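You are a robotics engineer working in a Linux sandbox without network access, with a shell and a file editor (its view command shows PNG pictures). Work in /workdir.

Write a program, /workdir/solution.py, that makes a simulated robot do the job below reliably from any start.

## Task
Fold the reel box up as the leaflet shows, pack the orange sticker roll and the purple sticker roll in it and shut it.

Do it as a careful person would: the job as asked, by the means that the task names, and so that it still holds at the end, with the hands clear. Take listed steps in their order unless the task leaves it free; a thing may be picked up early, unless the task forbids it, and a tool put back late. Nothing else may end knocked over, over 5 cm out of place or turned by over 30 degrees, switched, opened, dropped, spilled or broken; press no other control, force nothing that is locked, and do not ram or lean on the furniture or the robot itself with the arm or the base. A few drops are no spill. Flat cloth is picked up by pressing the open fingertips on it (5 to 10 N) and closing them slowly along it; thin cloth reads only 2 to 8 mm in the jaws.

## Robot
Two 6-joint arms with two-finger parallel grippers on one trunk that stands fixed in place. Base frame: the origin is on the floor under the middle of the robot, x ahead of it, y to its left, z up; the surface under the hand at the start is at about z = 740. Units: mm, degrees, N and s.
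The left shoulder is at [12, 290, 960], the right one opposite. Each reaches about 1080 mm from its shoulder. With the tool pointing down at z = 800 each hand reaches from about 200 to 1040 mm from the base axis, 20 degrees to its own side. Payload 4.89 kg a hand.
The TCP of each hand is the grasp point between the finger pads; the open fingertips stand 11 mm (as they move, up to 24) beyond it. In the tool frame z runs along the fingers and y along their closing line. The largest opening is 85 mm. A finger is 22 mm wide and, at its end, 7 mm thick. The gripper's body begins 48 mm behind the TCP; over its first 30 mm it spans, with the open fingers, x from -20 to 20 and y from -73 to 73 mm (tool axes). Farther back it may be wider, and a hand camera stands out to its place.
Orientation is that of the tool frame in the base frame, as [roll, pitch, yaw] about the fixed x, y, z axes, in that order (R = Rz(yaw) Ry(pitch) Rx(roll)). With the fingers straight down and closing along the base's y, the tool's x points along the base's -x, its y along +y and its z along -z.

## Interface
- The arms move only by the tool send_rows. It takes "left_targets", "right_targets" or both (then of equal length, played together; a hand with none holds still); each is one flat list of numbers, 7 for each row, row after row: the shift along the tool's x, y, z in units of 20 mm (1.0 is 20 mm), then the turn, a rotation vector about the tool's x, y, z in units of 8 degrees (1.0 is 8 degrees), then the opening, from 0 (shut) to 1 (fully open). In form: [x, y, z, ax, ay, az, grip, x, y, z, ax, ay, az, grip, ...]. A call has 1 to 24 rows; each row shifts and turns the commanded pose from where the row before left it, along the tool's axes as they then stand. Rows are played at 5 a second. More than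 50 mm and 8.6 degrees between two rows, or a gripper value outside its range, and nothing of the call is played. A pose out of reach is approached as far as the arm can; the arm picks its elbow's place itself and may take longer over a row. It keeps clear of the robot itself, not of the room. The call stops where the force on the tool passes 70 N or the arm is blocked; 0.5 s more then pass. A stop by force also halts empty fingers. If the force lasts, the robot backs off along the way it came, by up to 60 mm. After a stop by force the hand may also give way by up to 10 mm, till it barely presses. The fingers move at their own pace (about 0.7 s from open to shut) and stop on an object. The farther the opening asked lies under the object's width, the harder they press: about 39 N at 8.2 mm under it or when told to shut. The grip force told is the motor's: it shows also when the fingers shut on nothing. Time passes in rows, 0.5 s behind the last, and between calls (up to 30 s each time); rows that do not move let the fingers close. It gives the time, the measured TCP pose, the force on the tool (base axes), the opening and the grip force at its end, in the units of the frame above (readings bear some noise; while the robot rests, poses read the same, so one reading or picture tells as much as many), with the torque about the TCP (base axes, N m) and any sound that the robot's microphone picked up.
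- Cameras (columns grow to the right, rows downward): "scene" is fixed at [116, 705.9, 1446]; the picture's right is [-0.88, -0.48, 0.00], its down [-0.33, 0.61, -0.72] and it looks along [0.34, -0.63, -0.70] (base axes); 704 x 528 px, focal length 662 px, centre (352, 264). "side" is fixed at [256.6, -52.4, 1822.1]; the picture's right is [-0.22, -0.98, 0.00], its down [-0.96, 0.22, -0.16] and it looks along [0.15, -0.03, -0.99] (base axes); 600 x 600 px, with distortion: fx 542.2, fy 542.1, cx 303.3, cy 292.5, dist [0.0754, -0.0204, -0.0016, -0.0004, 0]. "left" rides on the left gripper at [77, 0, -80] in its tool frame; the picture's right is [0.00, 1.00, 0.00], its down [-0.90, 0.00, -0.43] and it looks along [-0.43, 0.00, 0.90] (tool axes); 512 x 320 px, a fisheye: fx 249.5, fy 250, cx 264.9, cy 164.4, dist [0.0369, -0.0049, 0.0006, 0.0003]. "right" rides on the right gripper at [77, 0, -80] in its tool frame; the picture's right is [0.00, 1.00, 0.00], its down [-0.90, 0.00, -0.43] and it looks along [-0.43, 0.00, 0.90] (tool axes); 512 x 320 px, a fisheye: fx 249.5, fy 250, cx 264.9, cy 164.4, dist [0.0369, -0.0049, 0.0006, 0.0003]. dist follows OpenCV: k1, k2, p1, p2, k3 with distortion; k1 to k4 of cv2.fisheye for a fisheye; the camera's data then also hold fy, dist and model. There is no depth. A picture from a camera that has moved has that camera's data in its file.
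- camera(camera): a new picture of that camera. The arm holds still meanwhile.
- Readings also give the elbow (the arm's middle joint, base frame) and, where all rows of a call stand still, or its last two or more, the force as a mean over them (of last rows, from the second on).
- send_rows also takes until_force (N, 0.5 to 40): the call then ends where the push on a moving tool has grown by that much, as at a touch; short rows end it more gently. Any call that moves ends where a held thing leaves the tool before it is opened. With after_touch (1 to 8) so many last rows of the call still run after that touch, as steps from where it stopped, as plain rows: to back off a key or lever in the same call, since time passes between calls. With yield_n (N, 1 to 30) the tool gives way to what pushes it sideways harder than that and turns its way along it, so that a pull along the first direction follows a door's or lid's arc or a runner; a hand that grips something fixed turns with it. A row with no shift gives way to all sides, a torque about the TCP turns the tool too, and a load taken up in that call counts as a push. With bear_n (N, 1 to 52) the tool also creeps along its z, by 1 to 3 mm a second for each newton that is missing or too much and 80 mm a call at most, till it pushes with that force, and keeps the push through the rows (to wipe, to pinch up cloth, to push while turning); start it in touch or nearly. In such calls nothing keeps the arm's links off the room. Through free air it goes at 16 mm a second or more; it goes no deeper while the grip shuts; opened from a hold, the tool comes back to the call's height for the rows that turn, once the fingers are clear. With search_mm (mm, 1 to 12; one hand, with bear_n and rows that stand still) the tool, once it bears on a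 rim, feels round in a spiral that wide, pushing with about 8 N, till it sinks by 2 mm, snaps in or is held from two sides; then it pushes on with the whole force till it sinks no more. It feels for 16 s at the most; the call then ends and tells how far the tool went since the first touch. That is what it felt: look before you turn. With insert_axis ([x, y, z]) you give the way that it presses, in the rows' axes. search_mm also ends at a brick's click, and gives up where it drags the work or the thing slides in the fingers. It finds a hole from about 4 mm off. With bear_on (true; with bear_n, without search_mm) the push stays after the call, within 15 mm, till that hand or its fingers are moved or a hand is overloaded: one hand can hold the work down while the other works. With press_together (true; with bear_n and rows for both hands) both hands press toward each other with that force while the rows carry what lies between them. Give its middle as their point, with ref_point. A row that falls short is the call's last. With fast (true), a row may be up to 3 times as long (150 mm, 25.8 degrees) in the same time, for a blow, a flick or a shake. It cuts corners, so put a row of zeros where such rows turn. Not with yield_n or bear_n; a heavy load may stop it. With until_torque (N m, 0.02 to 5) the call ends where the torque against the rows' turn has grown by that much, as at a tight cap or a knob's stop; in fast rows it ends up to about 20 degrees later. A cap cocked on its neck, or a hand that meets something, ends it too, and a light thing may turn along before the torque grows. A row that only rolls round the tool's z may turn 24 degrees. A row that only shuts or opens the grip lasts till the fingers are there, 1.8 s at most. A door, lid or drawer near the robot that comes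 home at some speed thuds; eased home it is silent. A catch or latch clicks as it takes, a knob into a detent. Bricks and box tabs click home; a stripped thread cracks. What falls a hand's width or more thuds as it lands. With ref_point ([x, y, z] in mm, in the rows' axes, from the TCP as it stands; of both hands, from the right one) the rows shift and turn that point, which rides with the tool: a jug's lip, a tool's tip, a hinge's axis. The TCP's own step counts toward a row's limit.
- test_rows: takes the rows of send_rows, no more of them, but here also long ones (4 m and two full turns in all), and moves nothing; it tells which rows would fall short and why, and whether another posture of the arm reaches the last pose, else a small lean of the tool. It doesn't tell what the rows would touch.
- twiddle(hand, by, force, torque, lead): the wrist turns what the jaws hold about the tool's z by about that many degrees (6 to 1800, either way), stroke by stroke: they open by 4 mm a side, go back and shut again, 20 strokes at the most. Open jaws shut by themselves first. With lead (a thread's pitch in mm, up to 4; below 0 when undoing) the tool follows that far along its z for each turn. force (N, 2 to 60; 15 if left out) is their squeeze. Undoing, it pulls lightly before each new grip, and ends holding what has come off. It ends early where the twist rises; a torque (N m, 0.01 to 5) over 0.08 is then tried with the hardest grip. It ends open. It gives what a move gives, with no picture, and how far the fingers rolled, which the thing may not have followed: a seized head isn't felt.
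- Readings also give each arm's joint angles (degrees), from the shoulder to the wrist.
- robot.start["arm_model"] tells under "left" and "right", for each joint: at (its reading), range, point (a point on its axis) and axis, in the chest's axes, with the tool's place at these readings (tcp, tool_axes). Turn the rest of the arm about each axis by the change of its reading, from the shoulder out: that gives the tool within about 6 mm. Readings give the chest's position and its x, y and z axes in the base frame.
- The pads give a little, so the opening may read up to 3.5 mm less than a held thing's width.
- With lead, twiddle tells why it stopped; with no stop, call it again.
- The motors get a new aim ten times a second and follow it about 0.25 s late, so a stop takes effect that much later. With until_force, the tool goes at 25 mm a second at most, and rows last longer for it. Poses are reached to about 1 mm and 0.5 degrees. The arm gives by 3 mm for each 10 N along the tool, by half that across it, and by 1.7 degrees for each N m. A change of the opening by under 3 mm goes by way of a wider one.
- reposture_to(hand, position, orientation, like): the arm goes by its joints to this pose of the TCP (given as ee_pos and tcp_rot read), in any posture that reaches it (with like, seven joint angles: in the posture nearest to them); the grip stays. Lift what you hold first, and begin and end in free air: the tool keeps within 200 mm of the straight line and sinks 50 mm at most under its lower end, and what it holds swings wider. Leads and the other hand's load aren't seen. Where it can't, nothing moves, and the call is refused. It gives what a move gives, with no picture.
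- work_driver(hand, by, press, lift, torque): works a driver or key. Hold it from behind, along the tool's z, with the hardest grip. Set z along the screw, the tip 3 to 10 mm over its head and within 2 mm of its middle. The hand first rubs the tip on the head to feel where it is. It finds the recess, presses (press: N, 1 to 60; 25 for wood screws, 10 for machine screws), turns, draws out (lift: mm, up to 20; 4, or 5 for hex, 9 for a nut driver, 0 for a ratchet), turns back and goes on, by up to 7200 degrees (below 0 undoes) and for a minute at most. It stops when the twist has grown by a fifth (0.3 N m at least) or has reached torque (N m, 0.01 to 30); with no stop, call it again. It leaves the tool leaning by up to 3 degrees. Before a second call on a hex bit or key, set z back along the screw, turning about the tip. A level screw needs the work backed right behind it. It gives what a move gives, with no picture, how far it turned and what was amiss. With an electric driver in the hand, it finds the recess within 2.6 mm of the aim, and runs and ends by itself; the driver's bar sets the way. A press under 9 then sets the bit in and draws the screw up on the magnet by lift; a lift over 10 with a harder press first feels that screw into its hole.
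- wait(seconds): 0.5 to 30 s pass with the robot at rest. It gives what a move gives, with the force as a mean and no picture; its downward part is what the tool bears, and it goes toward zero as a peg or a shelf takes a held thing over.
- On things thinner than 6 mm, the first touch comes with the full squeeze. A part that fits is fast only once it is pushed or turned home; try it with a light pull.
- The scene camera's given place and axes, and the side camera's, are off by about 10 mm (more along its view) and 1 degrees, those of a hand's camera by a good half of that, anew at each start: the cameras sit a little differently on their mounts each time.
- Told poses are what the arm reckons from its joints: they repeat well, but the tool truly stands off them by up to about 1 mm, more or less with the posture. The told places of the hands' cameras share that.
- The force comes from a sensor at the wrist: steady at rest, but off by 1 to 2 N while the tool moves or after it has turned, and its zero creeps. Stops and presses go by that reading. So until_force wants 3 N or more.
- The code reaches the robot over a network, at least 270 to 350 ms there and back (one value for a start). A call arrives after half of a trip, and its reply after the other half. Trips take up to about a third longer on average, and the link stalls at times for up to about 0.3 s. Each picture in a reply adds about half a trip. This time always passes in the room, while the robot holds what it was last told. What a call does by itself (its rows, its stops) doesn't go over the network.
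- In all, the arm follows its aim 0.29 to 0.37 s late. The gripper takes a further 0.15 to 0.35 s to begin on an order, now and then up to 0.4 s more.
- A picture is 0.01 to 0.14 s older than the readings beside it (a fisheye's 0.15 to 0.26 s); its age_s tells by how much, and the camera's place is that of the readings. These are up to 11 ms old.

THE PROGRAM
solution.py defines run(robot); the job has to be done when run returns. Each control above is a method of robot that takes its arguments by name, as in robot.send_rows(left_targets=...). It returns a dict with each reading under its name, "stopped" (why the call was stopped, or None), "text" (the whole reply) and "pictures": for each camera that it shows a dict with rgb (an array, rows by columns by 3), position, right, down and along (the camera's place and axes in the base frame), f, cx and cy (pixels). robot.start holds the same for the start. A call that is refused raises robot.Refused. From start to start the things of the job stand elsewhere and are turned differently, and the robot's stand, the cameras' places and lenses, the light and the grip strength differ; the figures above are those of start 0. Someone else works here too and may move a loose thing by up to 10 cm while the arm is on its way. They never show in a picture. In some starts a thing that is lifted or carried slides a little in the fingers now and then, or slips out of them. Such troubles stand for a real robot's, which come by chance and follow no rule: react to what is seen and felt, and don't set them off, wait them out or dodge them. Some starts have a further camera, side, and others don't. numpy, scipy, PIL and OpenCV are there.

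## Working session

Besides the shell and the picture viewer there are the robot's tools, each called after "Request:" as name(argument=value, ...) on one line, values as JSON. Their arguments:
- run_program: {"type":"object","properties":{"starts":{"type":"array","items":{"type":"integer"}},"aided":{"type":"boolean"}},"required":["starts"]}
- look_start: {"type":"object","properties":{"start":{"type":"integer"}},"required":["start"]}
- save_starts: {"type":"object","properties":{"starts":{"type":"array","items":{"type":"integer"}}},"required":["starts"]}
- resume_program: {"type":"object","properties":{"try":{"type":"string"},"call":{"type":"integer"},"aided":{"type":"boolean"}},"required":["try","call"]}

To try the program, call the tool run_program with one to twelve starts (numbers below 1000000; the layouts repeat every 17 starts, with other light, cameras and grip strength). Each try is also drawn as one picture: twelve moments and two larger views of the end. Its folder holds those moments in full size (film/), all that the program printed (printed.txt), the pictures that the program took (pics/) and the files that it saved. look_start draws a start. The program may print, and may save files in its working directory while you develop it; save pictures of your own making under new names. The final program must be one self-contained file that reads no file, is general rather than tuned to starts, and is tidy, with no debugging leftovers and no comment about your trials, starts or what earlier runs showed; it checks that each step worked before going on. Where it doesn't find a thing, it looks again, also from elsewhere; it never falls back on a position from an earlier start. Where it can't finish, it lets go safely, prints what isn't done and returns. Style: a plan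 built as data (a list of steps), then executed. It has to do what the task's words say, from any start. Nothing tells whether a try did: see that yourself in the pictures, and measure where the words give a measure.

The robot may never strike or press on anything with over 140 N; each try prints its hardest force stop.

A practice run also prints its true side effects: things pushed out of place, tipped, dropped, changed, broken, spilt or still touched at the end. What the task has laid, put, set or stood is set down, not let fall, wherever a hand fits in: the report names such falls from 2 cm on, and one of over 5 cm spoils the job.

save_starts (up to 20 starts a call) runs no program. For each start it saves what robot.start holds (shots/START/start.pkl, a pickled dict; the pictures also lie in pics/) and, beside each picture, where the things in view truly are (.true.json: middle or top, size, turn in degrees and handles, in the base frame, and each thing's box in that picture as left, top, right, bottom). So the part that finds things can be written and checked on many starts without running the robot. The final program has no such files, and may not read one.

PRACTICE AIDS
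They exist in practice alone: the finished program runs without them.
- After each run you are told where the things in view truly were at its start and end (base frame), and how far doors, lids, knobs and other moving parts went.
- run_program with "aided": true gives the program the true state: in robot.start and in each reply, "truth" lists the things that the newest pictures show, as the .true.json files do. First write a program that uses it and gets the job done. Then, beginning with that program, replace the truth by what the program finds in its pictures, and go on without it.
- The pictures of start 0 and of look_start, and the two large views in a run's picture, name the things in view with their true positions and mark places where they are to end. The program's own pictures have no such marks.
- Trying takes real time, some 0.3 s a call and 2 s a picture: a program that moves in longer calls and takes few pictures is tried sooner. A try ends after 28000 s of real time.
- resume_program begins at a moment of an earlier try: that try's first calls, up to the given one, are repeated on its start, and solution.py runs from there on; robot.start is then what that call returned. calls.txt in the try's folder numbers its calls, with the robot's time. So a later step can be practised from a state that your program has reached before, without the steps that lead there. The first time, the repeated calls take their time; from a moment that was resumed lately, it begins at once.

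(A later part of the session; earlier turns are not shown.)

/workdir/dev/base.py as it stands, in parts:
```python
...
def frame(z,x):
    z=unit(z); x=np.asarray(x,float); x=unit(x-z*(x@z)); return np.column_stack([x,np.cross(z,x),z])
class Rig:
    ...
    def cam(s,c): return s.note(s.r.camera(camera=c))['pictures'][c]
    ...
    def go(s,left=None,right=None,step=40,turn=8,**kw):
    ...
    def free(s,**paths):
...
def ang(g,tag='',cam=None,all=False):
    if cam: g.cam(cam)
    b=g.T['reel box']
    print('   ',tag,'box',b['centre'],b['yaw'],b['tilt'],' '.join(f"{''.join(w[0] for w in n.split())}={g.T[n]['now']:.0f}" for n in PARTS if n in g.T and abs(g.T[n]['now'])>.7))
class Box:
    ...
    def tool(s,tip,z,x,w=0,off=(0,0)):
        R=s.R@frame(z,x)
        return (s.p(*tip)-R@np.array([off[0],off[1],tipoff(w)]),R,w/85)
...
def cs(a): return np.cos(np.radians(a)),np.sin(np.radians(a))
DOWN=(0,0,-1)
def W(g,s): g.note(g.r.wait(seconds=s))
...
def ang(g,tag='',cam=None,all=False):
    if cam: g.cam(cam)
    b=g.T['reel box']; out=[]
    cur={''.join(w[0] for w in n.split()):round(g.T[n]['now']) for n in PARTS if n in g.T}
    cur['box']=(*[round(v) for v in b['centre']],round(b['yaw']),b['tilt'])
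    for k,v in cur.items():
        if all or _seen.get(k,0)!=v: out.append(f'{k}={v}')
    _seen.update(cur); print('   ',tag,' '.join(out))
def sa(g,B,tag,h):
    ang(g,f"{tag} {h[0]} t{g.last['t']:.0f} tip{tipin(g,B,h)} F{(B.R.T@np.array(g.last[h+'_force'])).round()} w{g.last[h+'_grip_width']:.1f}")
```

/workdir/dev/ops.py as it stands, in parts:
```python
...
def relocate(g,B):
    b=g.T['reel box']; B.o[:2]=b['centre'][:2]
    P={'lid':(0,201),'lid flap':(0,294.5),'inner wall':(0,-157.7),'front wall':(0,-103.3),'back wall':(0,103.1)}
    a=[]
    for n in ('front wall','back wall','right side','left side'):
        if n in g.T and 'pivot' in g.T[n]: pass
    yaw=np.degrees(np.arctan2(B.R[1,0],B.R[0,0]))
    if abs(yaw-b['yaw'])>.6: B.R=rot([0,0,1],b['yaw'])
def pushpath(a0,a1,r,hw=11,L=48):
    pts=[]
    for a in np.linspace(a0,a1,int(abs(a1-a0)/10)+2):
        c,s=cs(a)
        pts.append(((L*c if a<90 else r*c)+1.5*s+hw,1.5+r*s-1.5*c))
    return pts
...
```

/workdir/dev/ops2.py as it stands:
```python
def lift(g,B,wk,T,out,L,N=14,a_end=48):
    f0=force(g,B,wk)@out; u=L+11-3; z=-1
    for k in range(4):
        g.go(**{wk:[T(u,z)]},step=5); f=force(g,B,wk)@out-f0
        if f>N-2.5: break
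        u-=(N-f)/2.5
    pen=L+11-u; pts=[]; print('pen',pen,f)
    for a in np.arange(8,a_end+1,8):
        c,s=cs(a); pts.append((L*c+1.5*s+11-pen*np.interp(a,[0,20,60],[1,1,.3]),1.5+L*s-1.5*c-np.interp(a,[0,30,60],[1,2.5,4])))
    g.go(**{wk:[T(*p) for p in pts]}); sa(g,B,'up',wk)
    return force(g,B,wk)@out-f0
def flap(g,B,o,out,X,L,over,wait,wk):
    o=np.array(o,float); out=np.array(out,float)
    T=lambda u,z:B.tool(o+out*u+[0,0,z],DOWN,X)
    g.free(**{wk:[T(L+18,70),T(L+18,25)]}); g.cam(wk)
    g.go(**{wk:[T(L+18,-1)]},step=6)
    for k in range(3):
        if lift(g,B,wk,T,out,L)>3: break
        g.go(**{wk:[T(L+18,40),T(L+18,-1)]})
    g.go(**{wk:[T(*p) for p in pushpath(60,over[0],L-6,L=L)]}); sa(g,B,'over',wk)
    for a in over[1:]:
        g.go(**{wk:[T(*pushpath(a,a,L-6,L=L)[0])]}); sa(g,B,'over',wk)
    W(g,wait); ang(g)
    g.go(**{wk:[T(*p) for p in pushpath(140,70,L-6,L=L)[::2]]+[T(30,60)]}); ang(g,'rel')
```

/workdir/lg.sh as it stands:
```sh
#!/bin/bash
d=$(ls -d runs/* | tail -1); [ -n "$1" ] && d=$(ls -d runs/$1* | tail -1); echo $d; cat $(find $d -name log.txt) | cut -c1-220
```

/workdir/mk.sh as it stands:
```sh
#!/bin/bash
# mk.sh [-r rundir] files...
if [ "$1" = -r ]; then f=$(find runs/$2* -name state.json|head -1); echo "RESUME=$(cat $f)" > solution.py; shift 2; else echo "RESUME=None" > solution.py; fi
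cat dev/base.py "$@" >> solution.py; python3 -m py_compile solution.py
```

Request:
resume_program(try="023_start7", call=172, aided=true)

```text
start 7: the program ran to its end; ended at 443 s after 22 calls; force stops 0; side effects: none; picture: runs/024_start7/film.png
truly, at the start (base frame, mm): reel box middle [437.0, 64.0, 741.0], turned 9.0 degrees; sticker roll middle [389.0, -202.0, 750.0], turned 72.0 degrees; reel box inside top [437.0, 65.0, 743.0], turned 9.0 degrees; sticker roll middle [595.0, -358.0, 750.0], turned 42.0 degrees; reel box right side middle [534.0, 79.0, 741.0], turned to -0.0 degrees (shut 90.0, open 0.0); reel box right back ear middle [519.0, 180.0, 741.0], turned to 0.0 degrees (shut 90.0, open 0.0); reel box right front ear middle [550.0, -25.0, 741.0], turned to -0.0 degrees (shut 90.0, open 0.0); reel box back wall middle [422.0, 166.0, 741.0], turned to -0.0 degrees (shut 90.0, open 0.0); reel box front wall middle [453.0, -39.0, 741.0], turned to -0.0 degrees (shut 90.0, open 0.0); reel box right lid wing middle [493.0, 279.0, 741.0], turned to 0.0 degrees (shut 90.0, open 0.0); reel box wall top middle [457.0, -66.0, 741.0], turned to -0.0 degrees (shut 90.0, open 0.0); reel box inner wall middle [461.0, -92.0, 741.0], turned to 0.0 degrees (shut 90.0, open 0.0); reel box left side middle [340.0, 49.0, 741.0], turned to -0.0 degrees (shut 90.0, open 0.0); reel box lid middle [407.0, 262.0, 741.0], turned to 0.0 degrees (shut 90.0, open 0.0); leaflet middle [830.0, -30.0, 873.0], turned -86.0 degrees; reel box left back ear middle [325.0, 150.0, 741.0], turned to 0.0 degrees (shut 90.0, open 0.0)
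truly, at the end (base frame, mm): reel box middle [520.0, 19.0, 741.0], turned 1.0 degrees; sticker roll middle [389.0, -202.0, 750.0], turned 72.0 degrees; reel box inside top [520.0, 21.0, 743.0], turned 1.0 degrees; sticker roll middle [595.0, -358.0, 750.0], turned 42.0 degrees; reel box lid flap middle [520.0, 67.0, 910.0], turned to 102.7 degrees (shut 90.0, open 0.0); reel box wall top middle [522.0, -57.0, 789.0], turned to 91.0 degrees (shut 90.0, open 0.0); reel box front wall middle [522.0, -60.0, 766.0], turned to 89.4 degrees (shut 90.0, open 0.0); reel box inner wall middle [522.0, -53.0, 766.0], turned to 88.1 degrees (shut 90.0, open 0.0); reel box lid middle [519.0, 106.0, 850.0], turned to 56.2 degrees (shut 90.0, open 0.0); reel box left lid wing middle [450.0, 86.0, 847.0], turned to 90.5 degrees (shut 90.0, open 0.0); reel box right lid wing middle [588.0, 88.0, 847.0], turned to 93.0 degrees (shut 90.0, open 0.0); reel box left side middle [447.0, 18.0, 766.0], turned to 91.0 degrees (shut 90.0, open 0.0); reel box right side middle [595.0, 20.0, 766.0], turned to 89.5 degrees (shut 90.0, open 0.0); reel box left back ear middle [473.0, 94.0, 765.0], turned to 89.8 degrees (shut 90.0, open 0.0); reel box right back ear middle [566.0, 96.0, 766.0], turned to 88.2 degrees (shut 90.0, open 0.0); reel box back wall middle [519.0, 113.0, 760.0], turned to 51.3 degrees (shut 90.0, open 0.0)
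truly, parts that move: reel box right side turns from 90 (shut) to 0 (open) degrees: -0 at the start, -0 to 91.4 on the way, 89.5 at the end; reel box right back ear turns from 90 (shut) to 0 (open) degrees: 0 at the start, 0 to 90.1 on the way, 88.2 at the end; reel box right front ear turns from 90 (shut) to 0 (open) degrees: -0 at the start, -0 to -0 on the way, -0 at the end; reel box back wall turns from 90 (shut) to 0 (open) degrees: -0 at the start, -0.2 to 90.5 on the way, 51.3 at the end; reel box front wall turns from 90 (shut) to 0 (open) degrees: -0 at the start, -0 to 90.5 on the way, 89.4 at the end; reel box right lid wing turns from 90 (shut) to 0 (open) degrees: 0 at the start, 0 to 93.5 on the way, 93 at the end; reel box wall top turns from 90 (shut) to 0 (open) degrees: -0 at the start, -0 to 91 on the way, 91 at the end; reel box inner wall turns from 90 (shut) to 0 (open) degrees: 0 at the start, 0 to 88.3 on the way, 88.1 at the end
```

```bash
cd /workdir; ./lg.sh | head -60
```

```text
runs/024_start7
resumed 393.0
    left l t395 tip[ -0.8 -19.7 113.8] F[ 0. -2.  3.] w0.0 ls=91 rs=89 lbe=90 rbe=90 fw=89 wt=91 iw=88 bw=90 l=59 llw=91 rlw=93 lf=103 box=(520, 25, 741, 1, 0)
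    155 l t397 tip[  0.7 -26.  104.4] F[ 0. -2.  3.] w0.0 l=63 box=(520, 22, 741, 1, 0)
    160 l t398 tip[  0.5 -31.9  94.2] F[ 1. -2.  3.] w0.0 l=69 box=(520, 20, 741, 1, 0)
    165 l t400 tip[ -0.5 -35.2  83.4] F[-0. -2.  3.] w0.0 l=74 box=(520, 20, 742, 1, 0)
    170 l t401 tip[ -0.2 -38.9  72.6] F[-0. -3.  3.] w0.0 l=79 box=(520, 19, 741, 1, 0)
    175 l t402 tip[  0.3 -40.5  61.7] F[ 0. -2.  3.] w0.0 l=84
    180 l t404 tip[ -0.3 -41.9  49.9] F[ 0. -2.  3.] w0.0 l=90
    183 l t405 tip[ -0.2 -41.8  44.7] F[-0. -2.  7.] w0.0 rs=90 l=92 lf=104
    180 l t422 tip[ -0.3 -41.8  49.8] F[ 0. -3.  3.] w0.0 l=90 llw=90 lf=103
    177 l t424 tip[  0.1 -41.   56.7] F[ 0. -3.  3.] w0.0 bw=88 l=88
    174 l t425 tip[  0.2 -41.1  63.2] F[ 1. -3.  2.] w0.0 rbe=89 l=87
    170 l t426 tip[ -0.2 -38.7  73.1] F[-0. -3.  2.] w0.0 bw=86 l=83
    165 l t427 tip[  0.  -34.9  83.3] F[ 0. -3.  2.] w0.0 l=79
    160 l t428 tip[ -0.5 -31.1  94.1] F[ 0. -3.  2.] w0.0 bw=85 l=74
    150 l t430 tip[  0.1 -20.4 113.6] F[ 0. -3.  2.] w0.0 bw=83 l=66
    rel l t431 tip[ -0.4  -9.8 198.8] F[ 0. -3.  2.] w0.0 rbe=88 bw=51 l=56
    end ls=91 rs=90 lbe=90 rbe=88 fw=89 wt=91 iw=88 bw=51 l=56 llw=90 rlw=93 lf=103 box=(520, 19, 741, 1, 0)
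```

```bash
cd /workdir; grep -n " 34[0-9]\." runs/023_start7/calls.txt; cat > dev/e11.py <<'EOF'
def close(g,B):
    wk='left'; hd='right'
    H=lambda z,y=-76.5:B.tool((0,y,z),(0,.35,-1),(0,-1,0))
    T=lambda u,z:B.tool((0,79+11+u,z),DOWN,(0,1,0))
    A=lambda c,a,ov:T(c*cs(a)[0]+1.5*cs(a)[1],1.5+c*cs(a)[1]-ov)
    g.free(right=[H(140),H(65)],left=[T(235,90),T(235,15)]); g.go(right=[H(40)],left=[T(225,-1)],step=6); sa(g,B,'hold',hd)
    g.go(left=[T(196.5,-1)],step=8); sa(g,B,'in',wk)
    g.go(left=[A(196-a/20,a,2.5) for a in (3,6,10,15,20,25,30,35,40,45)]); sa(g,B,'up',wk)
    W(g,2); g.go(left=[T(235,130),T(235,0)]); sa(g,B,'rel',wk)
    for grp in ((8,15,20,30,40),(50,60,70,80),(90,100)):
        g.go(left=[A(194,a,np.interp(a,[8,100],[27,24])) for a in grp]); sa(g,B,'up',wk)
    def P(a,r,lam):
        c,s=cs(a); cl,sl=cs(lam); c2,s2=cs(a+lam); n=1.5+11*abs(s2); rc=r+11*c2
        return B.tool((0,79+rc*c+n*s,49.5+rc*s-n*c),(0,-sl,-cl),(0,1,0))
    for p in ((115,122,10),(120,95,25),(122,70,35),(130,73,38),(140,76,38),(152,78,38)):
        g.go(left=[P(*p)],step=12,turn=5); sa(g,B,f'{p}',wk)
    def F(a,f,d,lam=15,gap=0):
        c,s=cs(a); c2,s2=cs(a+f); cl,sl=cs(lam); n=1.5+gap
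        return B.tool((0,79+148*c+d*c2+n*s2-11*cl,49.5+148*s+d*s2-n*c2-11*sl),(0,sl,-cl),(0,-1,0))
    g.go(right=[H(58),H(60,-130),H(125,-130),F(152,57,32,gap=15)]); sa(g,B,'F',hd); g.cam('right')
    for f,d in ((65,32),(75,31),(90,29),(104,27)):
        g.go(right=[F(152,f,d)],step=6); sa(g,B,f'f{f}',hd); sa(g,B,'',wk)
    for a in (157,162,166):
        g.go(right=[F(a,104,26)],left=[P(a,78,38)],step=5); sa(g,B,f'a{a}',hd); sa(g,B,'',wk)
    g.cam('right')
    g.go(right=[F(165,104,26,gap=15),H(90,-130)],step=10); sa(g,B,'out',wk)
    for a in (172,178,182,185):
        g.go(left=[P(a,78,38)],step=4); sa(g,B,f'a{a}',wk)
    g.go(left=[P(160,78,38),B.tool((0,150,150),DOWN,(0,1,0))]); sa(g,B,'rel',wk)
    Q=lambda z:B.tool((0,-52,z),DOWN,(0,-1,0))
    g.go(right=[Q(90),Q(55)]); g.go(right=[Q(49.5)],step=3); sa(g,B,'press',hd)
    g.go(right=[Q(150)]); sa(g,B,'rel',hd)
    g.cam('right'); W(g,30); ang(g,'end','right',True)
def run(robot):
    g=Rig(robot); B=Box(519,27,0.2); wk='left'
    H=lambda x,y,z:B.tool((x,y,z),(0,.45,-1),(0,-1,0))
    T=lambda u,z:B.tool((0,275+u,z),DOWN,(0,1,0))
    g.go(left=[T(*p) for p in pushpath(60,100,33,L=39)]); sa(g,B,'over',wk); W(g,2)
    g.go(left=[T(50,35),T(60,70)]); sa(g,B,'rel',wk)
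    g.go(right=[H(0,180,100)]); g.cam('left'); relocate(g,B); close(g,B)
EOF
./mk.sh -r 023 dev/ops.py dev/e11.py
```

```text
146:146 341.8 s send_rows
147:147 344.7 s send_rows
148:148 345.9 s send_rows
149:149 347.2 s send_rows
150:150 348.4 s send_rows
```

Request:
resume_program(try="023_start7", call=146, aided=true)

```text
start 7: the program ran to its end; ended at 442 s after 42 calls; force stops 0; side effects: none; picture: runs/025_start7/film.png
truly, at the start (base frame, mm): reel box middle [437.0, 64.0, 741.0], turned 9.0 degrees; sticker roll middle [389.0, -202.0, 750.0], turned 72.0 degrees; reel box inside top [437.0, 65.0, 743.0], turned 9.0 degrees; sticker roll middle [595.0, -358.0, 750.0], turned 42.0 degrees; reel box right side middle [534.0, 79.0, 741.0], turned to -0.0 degrees (shut 90.0, open 0.0); reel box right back ear middle [519.0, 180.0, 741.0], turned to 0.0 degrees (shut 90.0, open 0.0); reel box right front ear middle [550.0, -25.0, 741.0], turned to -0.0 degrees (shut 90.0, open 0.0); reel box back wall middle [422.0, 166.0, 741.0], turned to -0.0 degrees (shut 90.0, open 0.0); reel box front wall middle [453.0, -39.0, 741.0], turned to -0.0 degrees (shut 90.0, open 0.0); reel box right lid wing middle [493.0, 279.0, 741.0], turned to 0.0 degrees (shut 90.0, open 0.0); reel box wall top middle [457.0, -66.0, 741.0], turned to -0.0 degrees (shut 90.0, open 0.0); reel box inner wall middle [461.0, -92.0, 741.0], turned to 0.0 degrees (shut 90.0, open 0.0); reel box left side middle [340.0, 49.0, 741.0], turned to -0.0 degrees (shut 90.0, open 0.0); reel box lid middle [407.0, 262.0, 741.0], turned to 0.0 degrees (shut 90.0, open 0.0); leaflet middle [830.0, -30.0, 873.0], turned -86.0 degrees; reel box left back ear middle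 [325.0, 150.0, 741.0], turned to 0.0 degrees (shut 90.0, open 0.0)
truly, at the end (base frame, mm): reel box middle [519.0, 27.0, 741.0], turned 0.0 degrees; sticker roll middle [389.0, -202.0, 750.0], turned 72.0 degrees; reel box inside top [519.0, 28.0, 743.0], turned 0.0 degrees; sticker roll middle [595.0, -358.0, 750.0], turned 42.0 degrees; reel box lid flap middle [518.0, 259.0, 863.0], turned to 52.0 degrees (shut 90.0, open 0.0); reel box lid middle [518.0, 208.0, 793.0], turned to 42.3 degrees (shut 90.0, open 0.0); reel box wall top middle [520.0, -49.0, 789.0], turned to 91.0 degrees (shut 90.0, open 0.0); reel box left lid wing middle [449.0, 197.0, 809.0], turned to 90.6 degrees (shut 90.0, open 0.0); reel box right lid wing middle [587.0, 198.0, 809.0], turned to 93.2 degrees (shut 90.0, open 0.0); reel box inner wall middle [520.0, -46.0, 766.0], turned to 88.1 degrees (shut 90.0, open 0.0); reel box front wall middle [520.0, -53.0, 766.0], turned to 89.4 degrees (shut 90.0, open 0.0); reel box left side middle [446.0, 26.0, 766.0], turned to 91.0 degrees (shut 90.0, open 0.0); reel box left back ear middle [472.0, 102.0, 765.0], turned to 89.9 degrees (shut 90.0, open 0.0); reel box right back ear middle [566.0, 103.0, 766.0], turned to 89.1 degrees (shut 90.0, open 0.0); reel box right side middle [594.0, 27.0, 766.0], turned to 89.4 degrees (shut 90.0, open 0.0); reel box back wall middle [519.0, 130.0, 742.0], turned to 1.1 degrees (shut 90.0, open 0.0)
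truly, parts that move: reel box right side turns from 90 (shut) to 0 (open) degrees: -0 at the start, -0 to 91.4 on the way, 89.4 at the end; reel box right back ear turns from 90 (shut) to 0 (open) degrees: 0 at the start, 0 to 90.6 on the way, 89.1 at the end; reel box right front ear turns from 90 (shut) to 0 (open) degrees: -0 at the start, -0 to -0 on the way, -0 at the end; reel box back wall turns from 90 (shut) to 0 (open) degrees: -0 at the start, -0.9 to 16.3 on the way, 1.1 at the end; reel box front wall turns from 90 (shut) to 0 (open) degrees: -0 at the start, -0 to 90.5 on the way, 89.4 at the end; reel box right lid wing turns from 90 (shut) to 0 (open) degrees: 0 at the start, 0 to 93.5 on the way, 93.2 at the end; reel box wall top turns from 90 (shut) to 0 (open) degrees: -0 at the start, -0 to 91 on the way, 91 at the end; reel box inner wall turns from 90 (shut) to 0 (open) degrees: 0 at the start, 0 to 88.3 on the way, 88.1 at the end
```

```bash
cd /workdir; ./lg.sh | head -60
```

```text
runs/025_start7
resumed 341.8
    over l t344 tip[ -0.3 282.2  40.2] F[-5. -1. 17.] w0.0 ls=91 rs=89 lbe=90 rbe=89 fw=89 wt=91 iw=88 llw=91 rlw=93 lf=94 box=(518, 27, 742, 0, 0)
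    rel l t348 tip[  0.1 335.5  70.9] F[ 1. -3.  2.] w0.0 lf=52
    hold r t355 tip[  0.3 -77.4  50.9] F[-5.  3. 26.] w0.0 
    in l t357 tip[  0.8 287.7   2.3] F[-1. -0. 10.] w0.0 lf=90 box=(519, 27, 742, 0, 0)
    up l t360 tip[  0.4 229.1 136.2] F[ 0. -2.  2.] w0.0 fw=90 bw=15 l=35 lf=54 box=(519, 27, 743, 0, 1)
    rel l t366 tip[  1.  326.7   0.6] F[ 0. -3.  2.] w0.0 bw=-1 l=10 lf=52 box=(519, 27, 742, 0, 0)
    up l t368 tip[  0.1 240.8 100.4] F[ 1. -2.  2.] w0.0 bw=12 l=34 lf=53 box=(519, 26, 742, 0, 0)
    up l t370 tip[  0.5 125.8 167.6] F[ 1. -2.  3.] w0.0 bw=16 l=76 lf=52 box=(519, 26, 743, 0, 1)
    up l t371 tip[ -0.3  58.6 168.6] F[-0. -2.  3.] w0.0 bw=10 l=92 lf=59 box=(519, 27, 741, 0, 0)
    (115, 122, 10) l t372 tip[  0.6  40.8 158.8] F[ 0. -2.  3.] w0.0 rbe=91 l=94 lf=72
    (120, 95, 25) l t374 tip[  0.8  43.9 128.1] F[ 1. -2.  2.] w0.0 rbe=89 bw=1 l=42 lf=52
    (122, 70, 35) l t376 tip[  0.9  52.8 102.9] F[ 1. -2.  2.] w0.0 
    (130, 73, 38) l t377 tip[ 0.4 42.7 99.2] F[ 2. -1.  1.] w0.0 
    (140, 76, 38) l t378 tip[ 0.3 31.6 91.6] F[ 1. -1.  1.] w0.0 
    (152, 78, 38) l t380 tip[ 0.8 22.9 83.4] F[ 2. -1.  2.] w0.0 
    F r t382 tip[ -0.3 -99.4 114.1] F[0. 2. 0.] w0.0 fw=89
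    f65 r t384 tip[ -0.4 -89.8  96.9] F[ 1.  3. -0.] w0.0 
     l t384 tip[ 0.9 21.9 83.4] F[ 1. -2.  1.] w0.0 
    f75 r t386 tip[  0.1 -86.1  94. ] F[ 1.  3. -1.] w0.0 
     l t386 tip[ 0.9 21.9 83.4] F[ 1. -2.  1.] w0.0 
    f90 r t387 tip[ -0.3 -78.9  90.7] F[1. 3. 0.] w0.0 
     l t387 tip[ 0.8 22.  83.4] F[ 1. -2.  1.] w0.0 
    f104 r t388 tip[ -0.1 -72.1  89.4] F[0. 2. 1.] w0.0 
     l t388 tip[ 0.8 21.9 83.4] F[ 1. -2.  1.] w0.0 
    a157 r t391 tip[  0.  -74.5  78.2] F[ 0.  2. -0.] w0.0 
     l t391 tip[-0.2 20.1 79.2] F[ 1. -2.  1.] w0.0 
    a162 r t393 tip[ -0.2 -77.   65.3] F[1. 2. 0.] w0.0 
     l t393 tip[-0.2 17.7 75. ] F[ 1. -1.  1.] w0.0 
    a166 r t394 tip[ -0.3 -78.   54.9] F[0. 3. 0.] w0.0 
     l t394 tip[ 0.4 16.  71.6] F[ 1. -2.  2.] w0.0 
    out l t397 tip[ 0.4 16.  71.6] F[ 1. -2.  2.] w0.0 
    a172 l t399 tip[ 0.3 13.7 65.6] F[ 2. -2.  2.] w0.0 
    a178 l t400 tip[ 0.3 11.5 59.5] F[ 1. -2.  2.] w0.0 
    a182 l t402 tip[-0.1 10.6 55.3] F[ 2. -2.  2.] w0.0 
    a185 l t403 tip[-0.5  9.4 51.9] F[ 2. -2.  2.] w0.0 
    rel l t405 tip[ -0.3 150.6 150.2] F[ 0. -3.  2.] w0.0 
    press r t408 tip[ -0.3 -53.4  48.2] F[-0.  3.  1.] w0.0 
    rel r t410 tip[ -0.2 -53.5 148.9] F[-1.  2.  0.] w0.0 
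    end ls=91 rs=89 lbe=90 rbe=89 fw=89 wt=91 iw=88 bw=1 l=42 llw=91 rlw=93 lf=52 box=(519, 27, 741, 0, 0)
```

```bash
cd /workdir; cat > dev/ops3.py <<'EOF'
TIPS=np.array([(x,y,z) for x in (-11,11) for y,z in ((-7,0),(7,0),(-13,-4),(13,-4))],float)
def touch(B,pt,n,z,X):
    """closed fingers touching the plane through pt with outer normal n"""
    R=frame(z,X); P=TIPS@R.T; d=P@np.array(n,float); w=np.exp(-(d-d.min())/.7); sup=w@P/w.sum()
    sup=sup+np.array(n)*(d.min()-sup@np.array(n))
    return B.tool(np.array(pt)-sup,z,X)
def polar(y0,z0,r,a,off=1.5):
    c,s=cs(a); return (0,y0+r*c+off*s,z0+r*s-off*c),(0,s,-c)
def lean(l): return (0,-cs(l)[1],-cs(l)[0])
SX=(-1,0,0)
def step6(g,B,wk='left',hd='right'):
    H=lambda z:B.tool((0,0,z),(0,.45,-1),(0,-1,0))
    T=lambda u,z:B.tool((0,79+11+u,z),DOWN,(0,1,0))
    A=lambda c,a,ov:T(c*cs(a)[0]+1.5*cs(a)[1],1.5+c*cs(a)[1]-ov)
    g.free(right=[H(120),H(20)],left=[T(243,90),T(243,20)]); g.go(right=[H(-7)],left=[T(243,-1)],step=6); g.cam('left')
    g.go(left=[T(232.5,-1)],step=5); sa(g,B,'in',wk)
    g.go(left=[A(232.5-a/12,a,2.5) for a in (3,6,10,15,20,25,30,35,40,45)]); sa(g,B,'up',wk)
    W(g,4); g.go(left=[T(255,150),T(265,60)]); sa(g,B,'rel',wk)
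    g.free(left=[B.tool((0,350,60),lean(50),SX),B.tool((0,345,11),lean(50),SX)])
    g.go(left=[B.tool((0,300,11),lean(50),SX)],step=10); sa(g,B,'under',wk)
    for grp in ((10,20,30),(45,60),(75,90),(100,112)):
        g.go(left=[touch(B,*polar(79,1.5,213,a),lean(np.interp(a,[30,110],[50,20])),SX) for a in grp]); sa(g,B,'wedge',wk)
    g.go(left=[touch(B,*polar(79,1.5,213,a),lean(np.interp(a,[30,110],[50,20])),SX) for a in (90,70,50)]); sa(g,B,'rel',wk)
    g.go(left=[B.tool((0,250,260),DOWN,SX),B.tool((0,110,260),DOWN,SX)])
    def I(a):
        p,n=polar(79,1.5,210,a,-1.5); return touch(B,p,-np.array(n),DOWN,SX)
    for grp in ((80,60,45,30),(15,0),(-1,)):
        g.go(left=[I(a) for a in grp]); sa(g,B,'back',wk)
    W(g,8); ang(g)
    g.go(right=[H(100)]); ang(g,'holder off')
def step7(g,B):
    H=lambda x,y,z:B.tool((x,y,z),(0,.45,-1),(0,-1,0))
    g.free(right=[H(-25,160,100),H(-25,160,30)]); g.go(right=[H(-25,160,-10)],step=6); g.go(left=[B.tool((0,290,70),DOWN,SX)]); ang(g,'lid held'); relocate(g,B)
    flap(g,B,(69.5,215,0),(1,0,0),SX,36.7,(140,152,163),8,'left')
    g.go(right=[H(-25,160,20),H(25,160,20)]); ang(g,'off'); g.go(right=[H(25,160,-10)],step=6); relocate(g,B)
    flap(g,B,(-69.5,215,0),(-1,0,0),SX,36.7,(140,152,163),8,'left')
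    g.go(right=[H(25,160,20),H(0,180,20)]); g.go(right=[H(0,180,-10)],step=6); relocate(g,B)
    flap(g,B,(0,275,0),(0,1,0),(0,1,0),39,(105,),2,'left')
    g.go(right=[H(0,180,100)]); g.cam('left'); ang(g,'done'); relocate(g,B)
def run(robot):
    g=Rig(robot); B=Box(440,71,8.4)
    D=lambda z:B.tool((0,0,z),DOWN,(0,-1,0),60)
    g.free(left=[B.tool((0,300,200),DOWN,(0,1,0))]); g.free(right=[D(100),D(100),D(15)]); g.go(right=[D(-2)],step=5)
    B=Box(520,20,0); g.go(right=[D(-2)],step=10,turn=3); g.free(right=[D(100)]); g.cam('right'); ang(g); relocate(g,B)
    step6(g,B); step7(g,B)
EOF
sed -i 's/for p in pushpath(140,70,L-6,L=L)\[::2\]\]/for p in pushpath(min(140,over[-1]),50,L-6,L=L)[::2]]/; s/\[T(30,60)\]/[T(50,60)]/' dev/ops2.py; grep -n "pushpath(min" dev/ops2.py; ./mk.sh -r 016 dev/ops.py dev/ops2.py dev/ops3.py
```

```text
24:    g.go(**{wk:[T(*p) for p in pushpath(min(140,over[-1]),50,L-6,L=L)[::2]]+[T(50,60)]}); ang(g,'rel')
```

Request:
resume_program(try="016_start7", call=104, aided=true)

```text
start 7: the program ran to its end; ended at 402 s after 68 calls; force stops 0; side effects: none; picture: runs/026_start7/film.png
truly, at the start (base frame, mm): reel box middle [437.0, 64.0, 741.0], turned 9.0 degrees; sticker roll middle [389.0, -202.0, 750.0], turned 72.0 degrees; reel box inside top [437.0, 65.0, 743.0], turned 9.0 degrees; sticker roll middle [595.0, -358.0, 750.0], turned 42.0 degrees; reel box right side middle [534.0, 79.0, 741.0], turned to -0.0 degrees (shut 90.0, open 0.0); reel box right back ear middle [519.0, 180.0, 741.0], turned to 0.0 degrees (shut 90.0, open 0.0); reel box right front ear middle [550.0, -25.0, 741.0], turned to -0.0 degrees (shut 90.0, open 0.0); reel box back wall middle [422.0, 166.0, 741.0], turned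 to -0.0 degrees (shut 90.0, open 0.0); reel box front wall middle [453.0, -39.0, 741.0], turned to -0.0 degrees (shut 90.0, open 0.0); reel box right lid wing middle [493.0, 279.0, 741.0], turned to 0.0 degrees (shut 90.0, open 0.0); reel box wall top middle [457.0, -66.0, 741.0], turned to -0.0 degrees (shut 90.0, open 0.0); reel box inner wall middle [461.0, -92.0, 741.0], turned to 0.0 degrees (shut 90.0, open 0.0); reel box left side middle [340.0, 49.0, 741.0], turned to -0.0 degrees (shut 90.0, open 0.0); reel box lid middle [407.0, 262.0, 741.0], turned to 0.0 degrees (shut 90.0, open 0.0); leaflet middle [830.0, -30.0, 873.0], turned -86.0 degrees; reel box left back ear middle [325.0, 150.0, 741.0], turned to 0.0 degrees (shut 90.0, open 0.0)
truly, at the end (base frame, mm): reel box middle [508.0, 34.0, 742.0], turned 4.0 degrees; sticker roll middle [389.0, -202.0, 750.0], turned 72.0 degrees; reel box inside top [508.0, 36.0, 744.0], turned 4.0 degrees; sticker roll middle [595.0, -358.0, 750.0], turned 42.0 degrees; reel box lid flap middle [490.0, 318.0, 768.0], turned to 56.8 degrees (shut 90.0, open 0.0); reel box lid middle [496.0, 235.0, 746.0], turned to 5.4 degrees (shut 90.0, open 0.0); reel box left lid wing middle [427.0, 232.0, 765.0], turned to 93.8 degrees (shut 90.0, open 0.0); reel box right lid wing middle [564.0, 241.0, 765.0], turned to 93.8 degrees (shut 90.0, open 0.0); reel box back wall middle [502.0, 137.0, 742.0], turned to -2.0 degrees (shut 90.0, open 0.0); reel box left back ear middle [457.0, 107.0, 766.0], turned to 89.9 degrees (shut 90.0, open 0.0); reel box right back ear middle [551.0, 113.0, 767.0], turned to 88.8 degrees (shut 90.0, open 0.0); reel box left side middle [435.0, 29.0, 766.0], turned to 91.1 degrees (shut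 90.0, open 0.0); reel box right side middle [583.0, 39.0, 766.0], turned to 89.2 degrees (shut 90.0, open 0.0); reel box wall top middle [513.0, -42.0, 790.0], turned to 90.7 degrees (shut 90.0, open 0.0); reel box front wall middle [513.0, -45.0, 766.0], turned to 89.4 degrees (shut 90.0, open 0.0); leaflet middle [830.0, -30.0, 873.0], turned -86.0 degrees
truly, parts that move: reel box right side turns from 90 (shut) to 0 (open) degrees: -0 at the start, -0 to 91.4 on the way, 89.2 at the end; reel box right back ear turns from 90 (shut) to 0 (open) degrees: 0 at the start, 0 to 89 on the way, 88.8 at the end; reel box right front ear turns from 90 (shut) to 0 (open) degrees: -0 at the start, -0 to -0 on the way, -0 at the end; reel box back wall turns from 90 (shut) to 0 (open) degrees: -0 at the start, -2 to 14.4 on the way, -2 at the end; reel box front wall turns from 90 (shut) to 0 (open) degrees: -0 at the start, -0 to 89.4 on the way, 89.4 at the end; reel box right lid wing turns from 90 (shut) to 0 (open) degrees: 0 at the start, 0 to 157.6 on the way, 93.8 at the end; reel box wall top turns from 90 (shut) to 0 (open) degrees: -0 at the start, -0 to 90.9 on the way, 90.7 at the end; reel box inner wall turns from 90 (shut) to 0 (open) degrees: 0 at the start, 0 to 88.5 on the way, 88.5 at the end
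```

```bash
cd /workdir; ./lg.sh | head -60
```

```text
runs/026_start7
resumed 245.9
     ls=91 rs=89 lbe=90 rbe=89 fw=89 wt=91 iw=88 box=(504, 35, 741, 4, 0)
    in l t264 tip[  0.4 326.5   0.1] F[-0.  7.  2.] w0.0 box=(504, 36, 741, 4, 0)
    up l t268 tip[ -0.4 252.5 161.3] F[ 0. -2.  2.] w0.0 l=6 lf=1 box=(504, 35, 741, 4, 0)
    rel l t275 tip[  0.  354.9  60.8] F[ 0. -3.  3.] w0.0 box=(505, 35, 741, 4, 0)
    under l t281 tip[  1.  305.7  13.8] F[ 2. 16.  5.] w0.0 l=0 lf=37 box=(506, 33, 741, 4, 0)
    wedge l t282 tip[ -0.  270.3  94.8] F[ 3.  3. -1.] w0.0 bw=3 l=22 lf=51
    wedge l t284 tip[ -0.5 194.  174.2] F[ 2.  2. -2.] w0.0 bw=14 l=48 lf=33
    wedge l t287 tip[ -0.9  90.5 204.6] F[ 1.  1. -1.] w0.0 bw=0 l=17 lf=25
    wedge l t288 tip[ -1.2  11.  191.8] F[ 1.  1. -1.] w0.0 
    rel l t291 tip[ -0.7 224.7 152.7] F[ 2.  1. -2.] w0.0 
    back l t297 tip[ -0.6 251.9 107.4] F[ 0.  0. -0.] w0.0 
    back l t299 tip[  0.4 289.6   4.3] F[-1. -1.  2.] w0.0 l=0 lf=6
    back l t300 tip[  0.2 290.4   2.2] F[-1. -2.  7.] w0.0 lf=0
     box=(506, 34, 741, 4, 0)
    holder off box=(506, 34, 742, 4, 0)
    lid held lf=10
pen 3.0 14.047507130346284
    up l t325 tip[108.9 217.1  27.3] F[10.  3.  2.] w0.0 bw=-1 l=1 rlw=43 box=(507, 34, 742, 5, 0)
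    over l t328 tip[ 58.7 216.1  25. ] F[3. 1. 2.] w0.0 rlw=134
    over l t329 tip[ 54.7 215.6  19.5] F[3. 0. 3.] w0.0 rlw=146
    over l t331 tip[ 51.6 215.6  14. ] F[1. 1. 4.] w0.0 rlw=157
     llw=1 rlw=158 box=(507, 35, 742, 5, 0)
    rel rlw=94
    off l=5 box=(507, 34, 742, 5, 0)
pen 3.0 15.621999046616972
    up l t355 tip[-109.8  217.9   24.4] F[-15.   4.   5.] w0.0 bw=-2 l=2 llw=39 box=(509, 35, 742, 4, 0)
    over l t358 tip[-57.8 216.1  24.2] F[-2.  0.  3.] w0.0 llw=133
    over l t359 tip[-53.5 216.3  18.7] F[-2.  1.  4.] w0.0 llw=146
    over l t360 tip[-50.9 216.2  13.6] F[ 1. -0.  4.] w0.0 llw=157
     llw=158
    rel llw=94
pen 6.319973447508069 16.42073390884662
    up l t386 tip[ -0.1 312.   26.3] F[-0. -0.  1.] w0.0 lf=52 box=(508, 34, 742, 4, 0)
pen 7.282376516943351 15.511072310648164
    up l t393 tip[ -0.  311.4  26.6] F[0. 0. 1.] w0.0 lf=53
    over l t395 tip[ -0.2 280.6  34.4] F[1. 0. 3.] w0.0 lf=102
     lf=103
    rel lf=57
    done l=5
```

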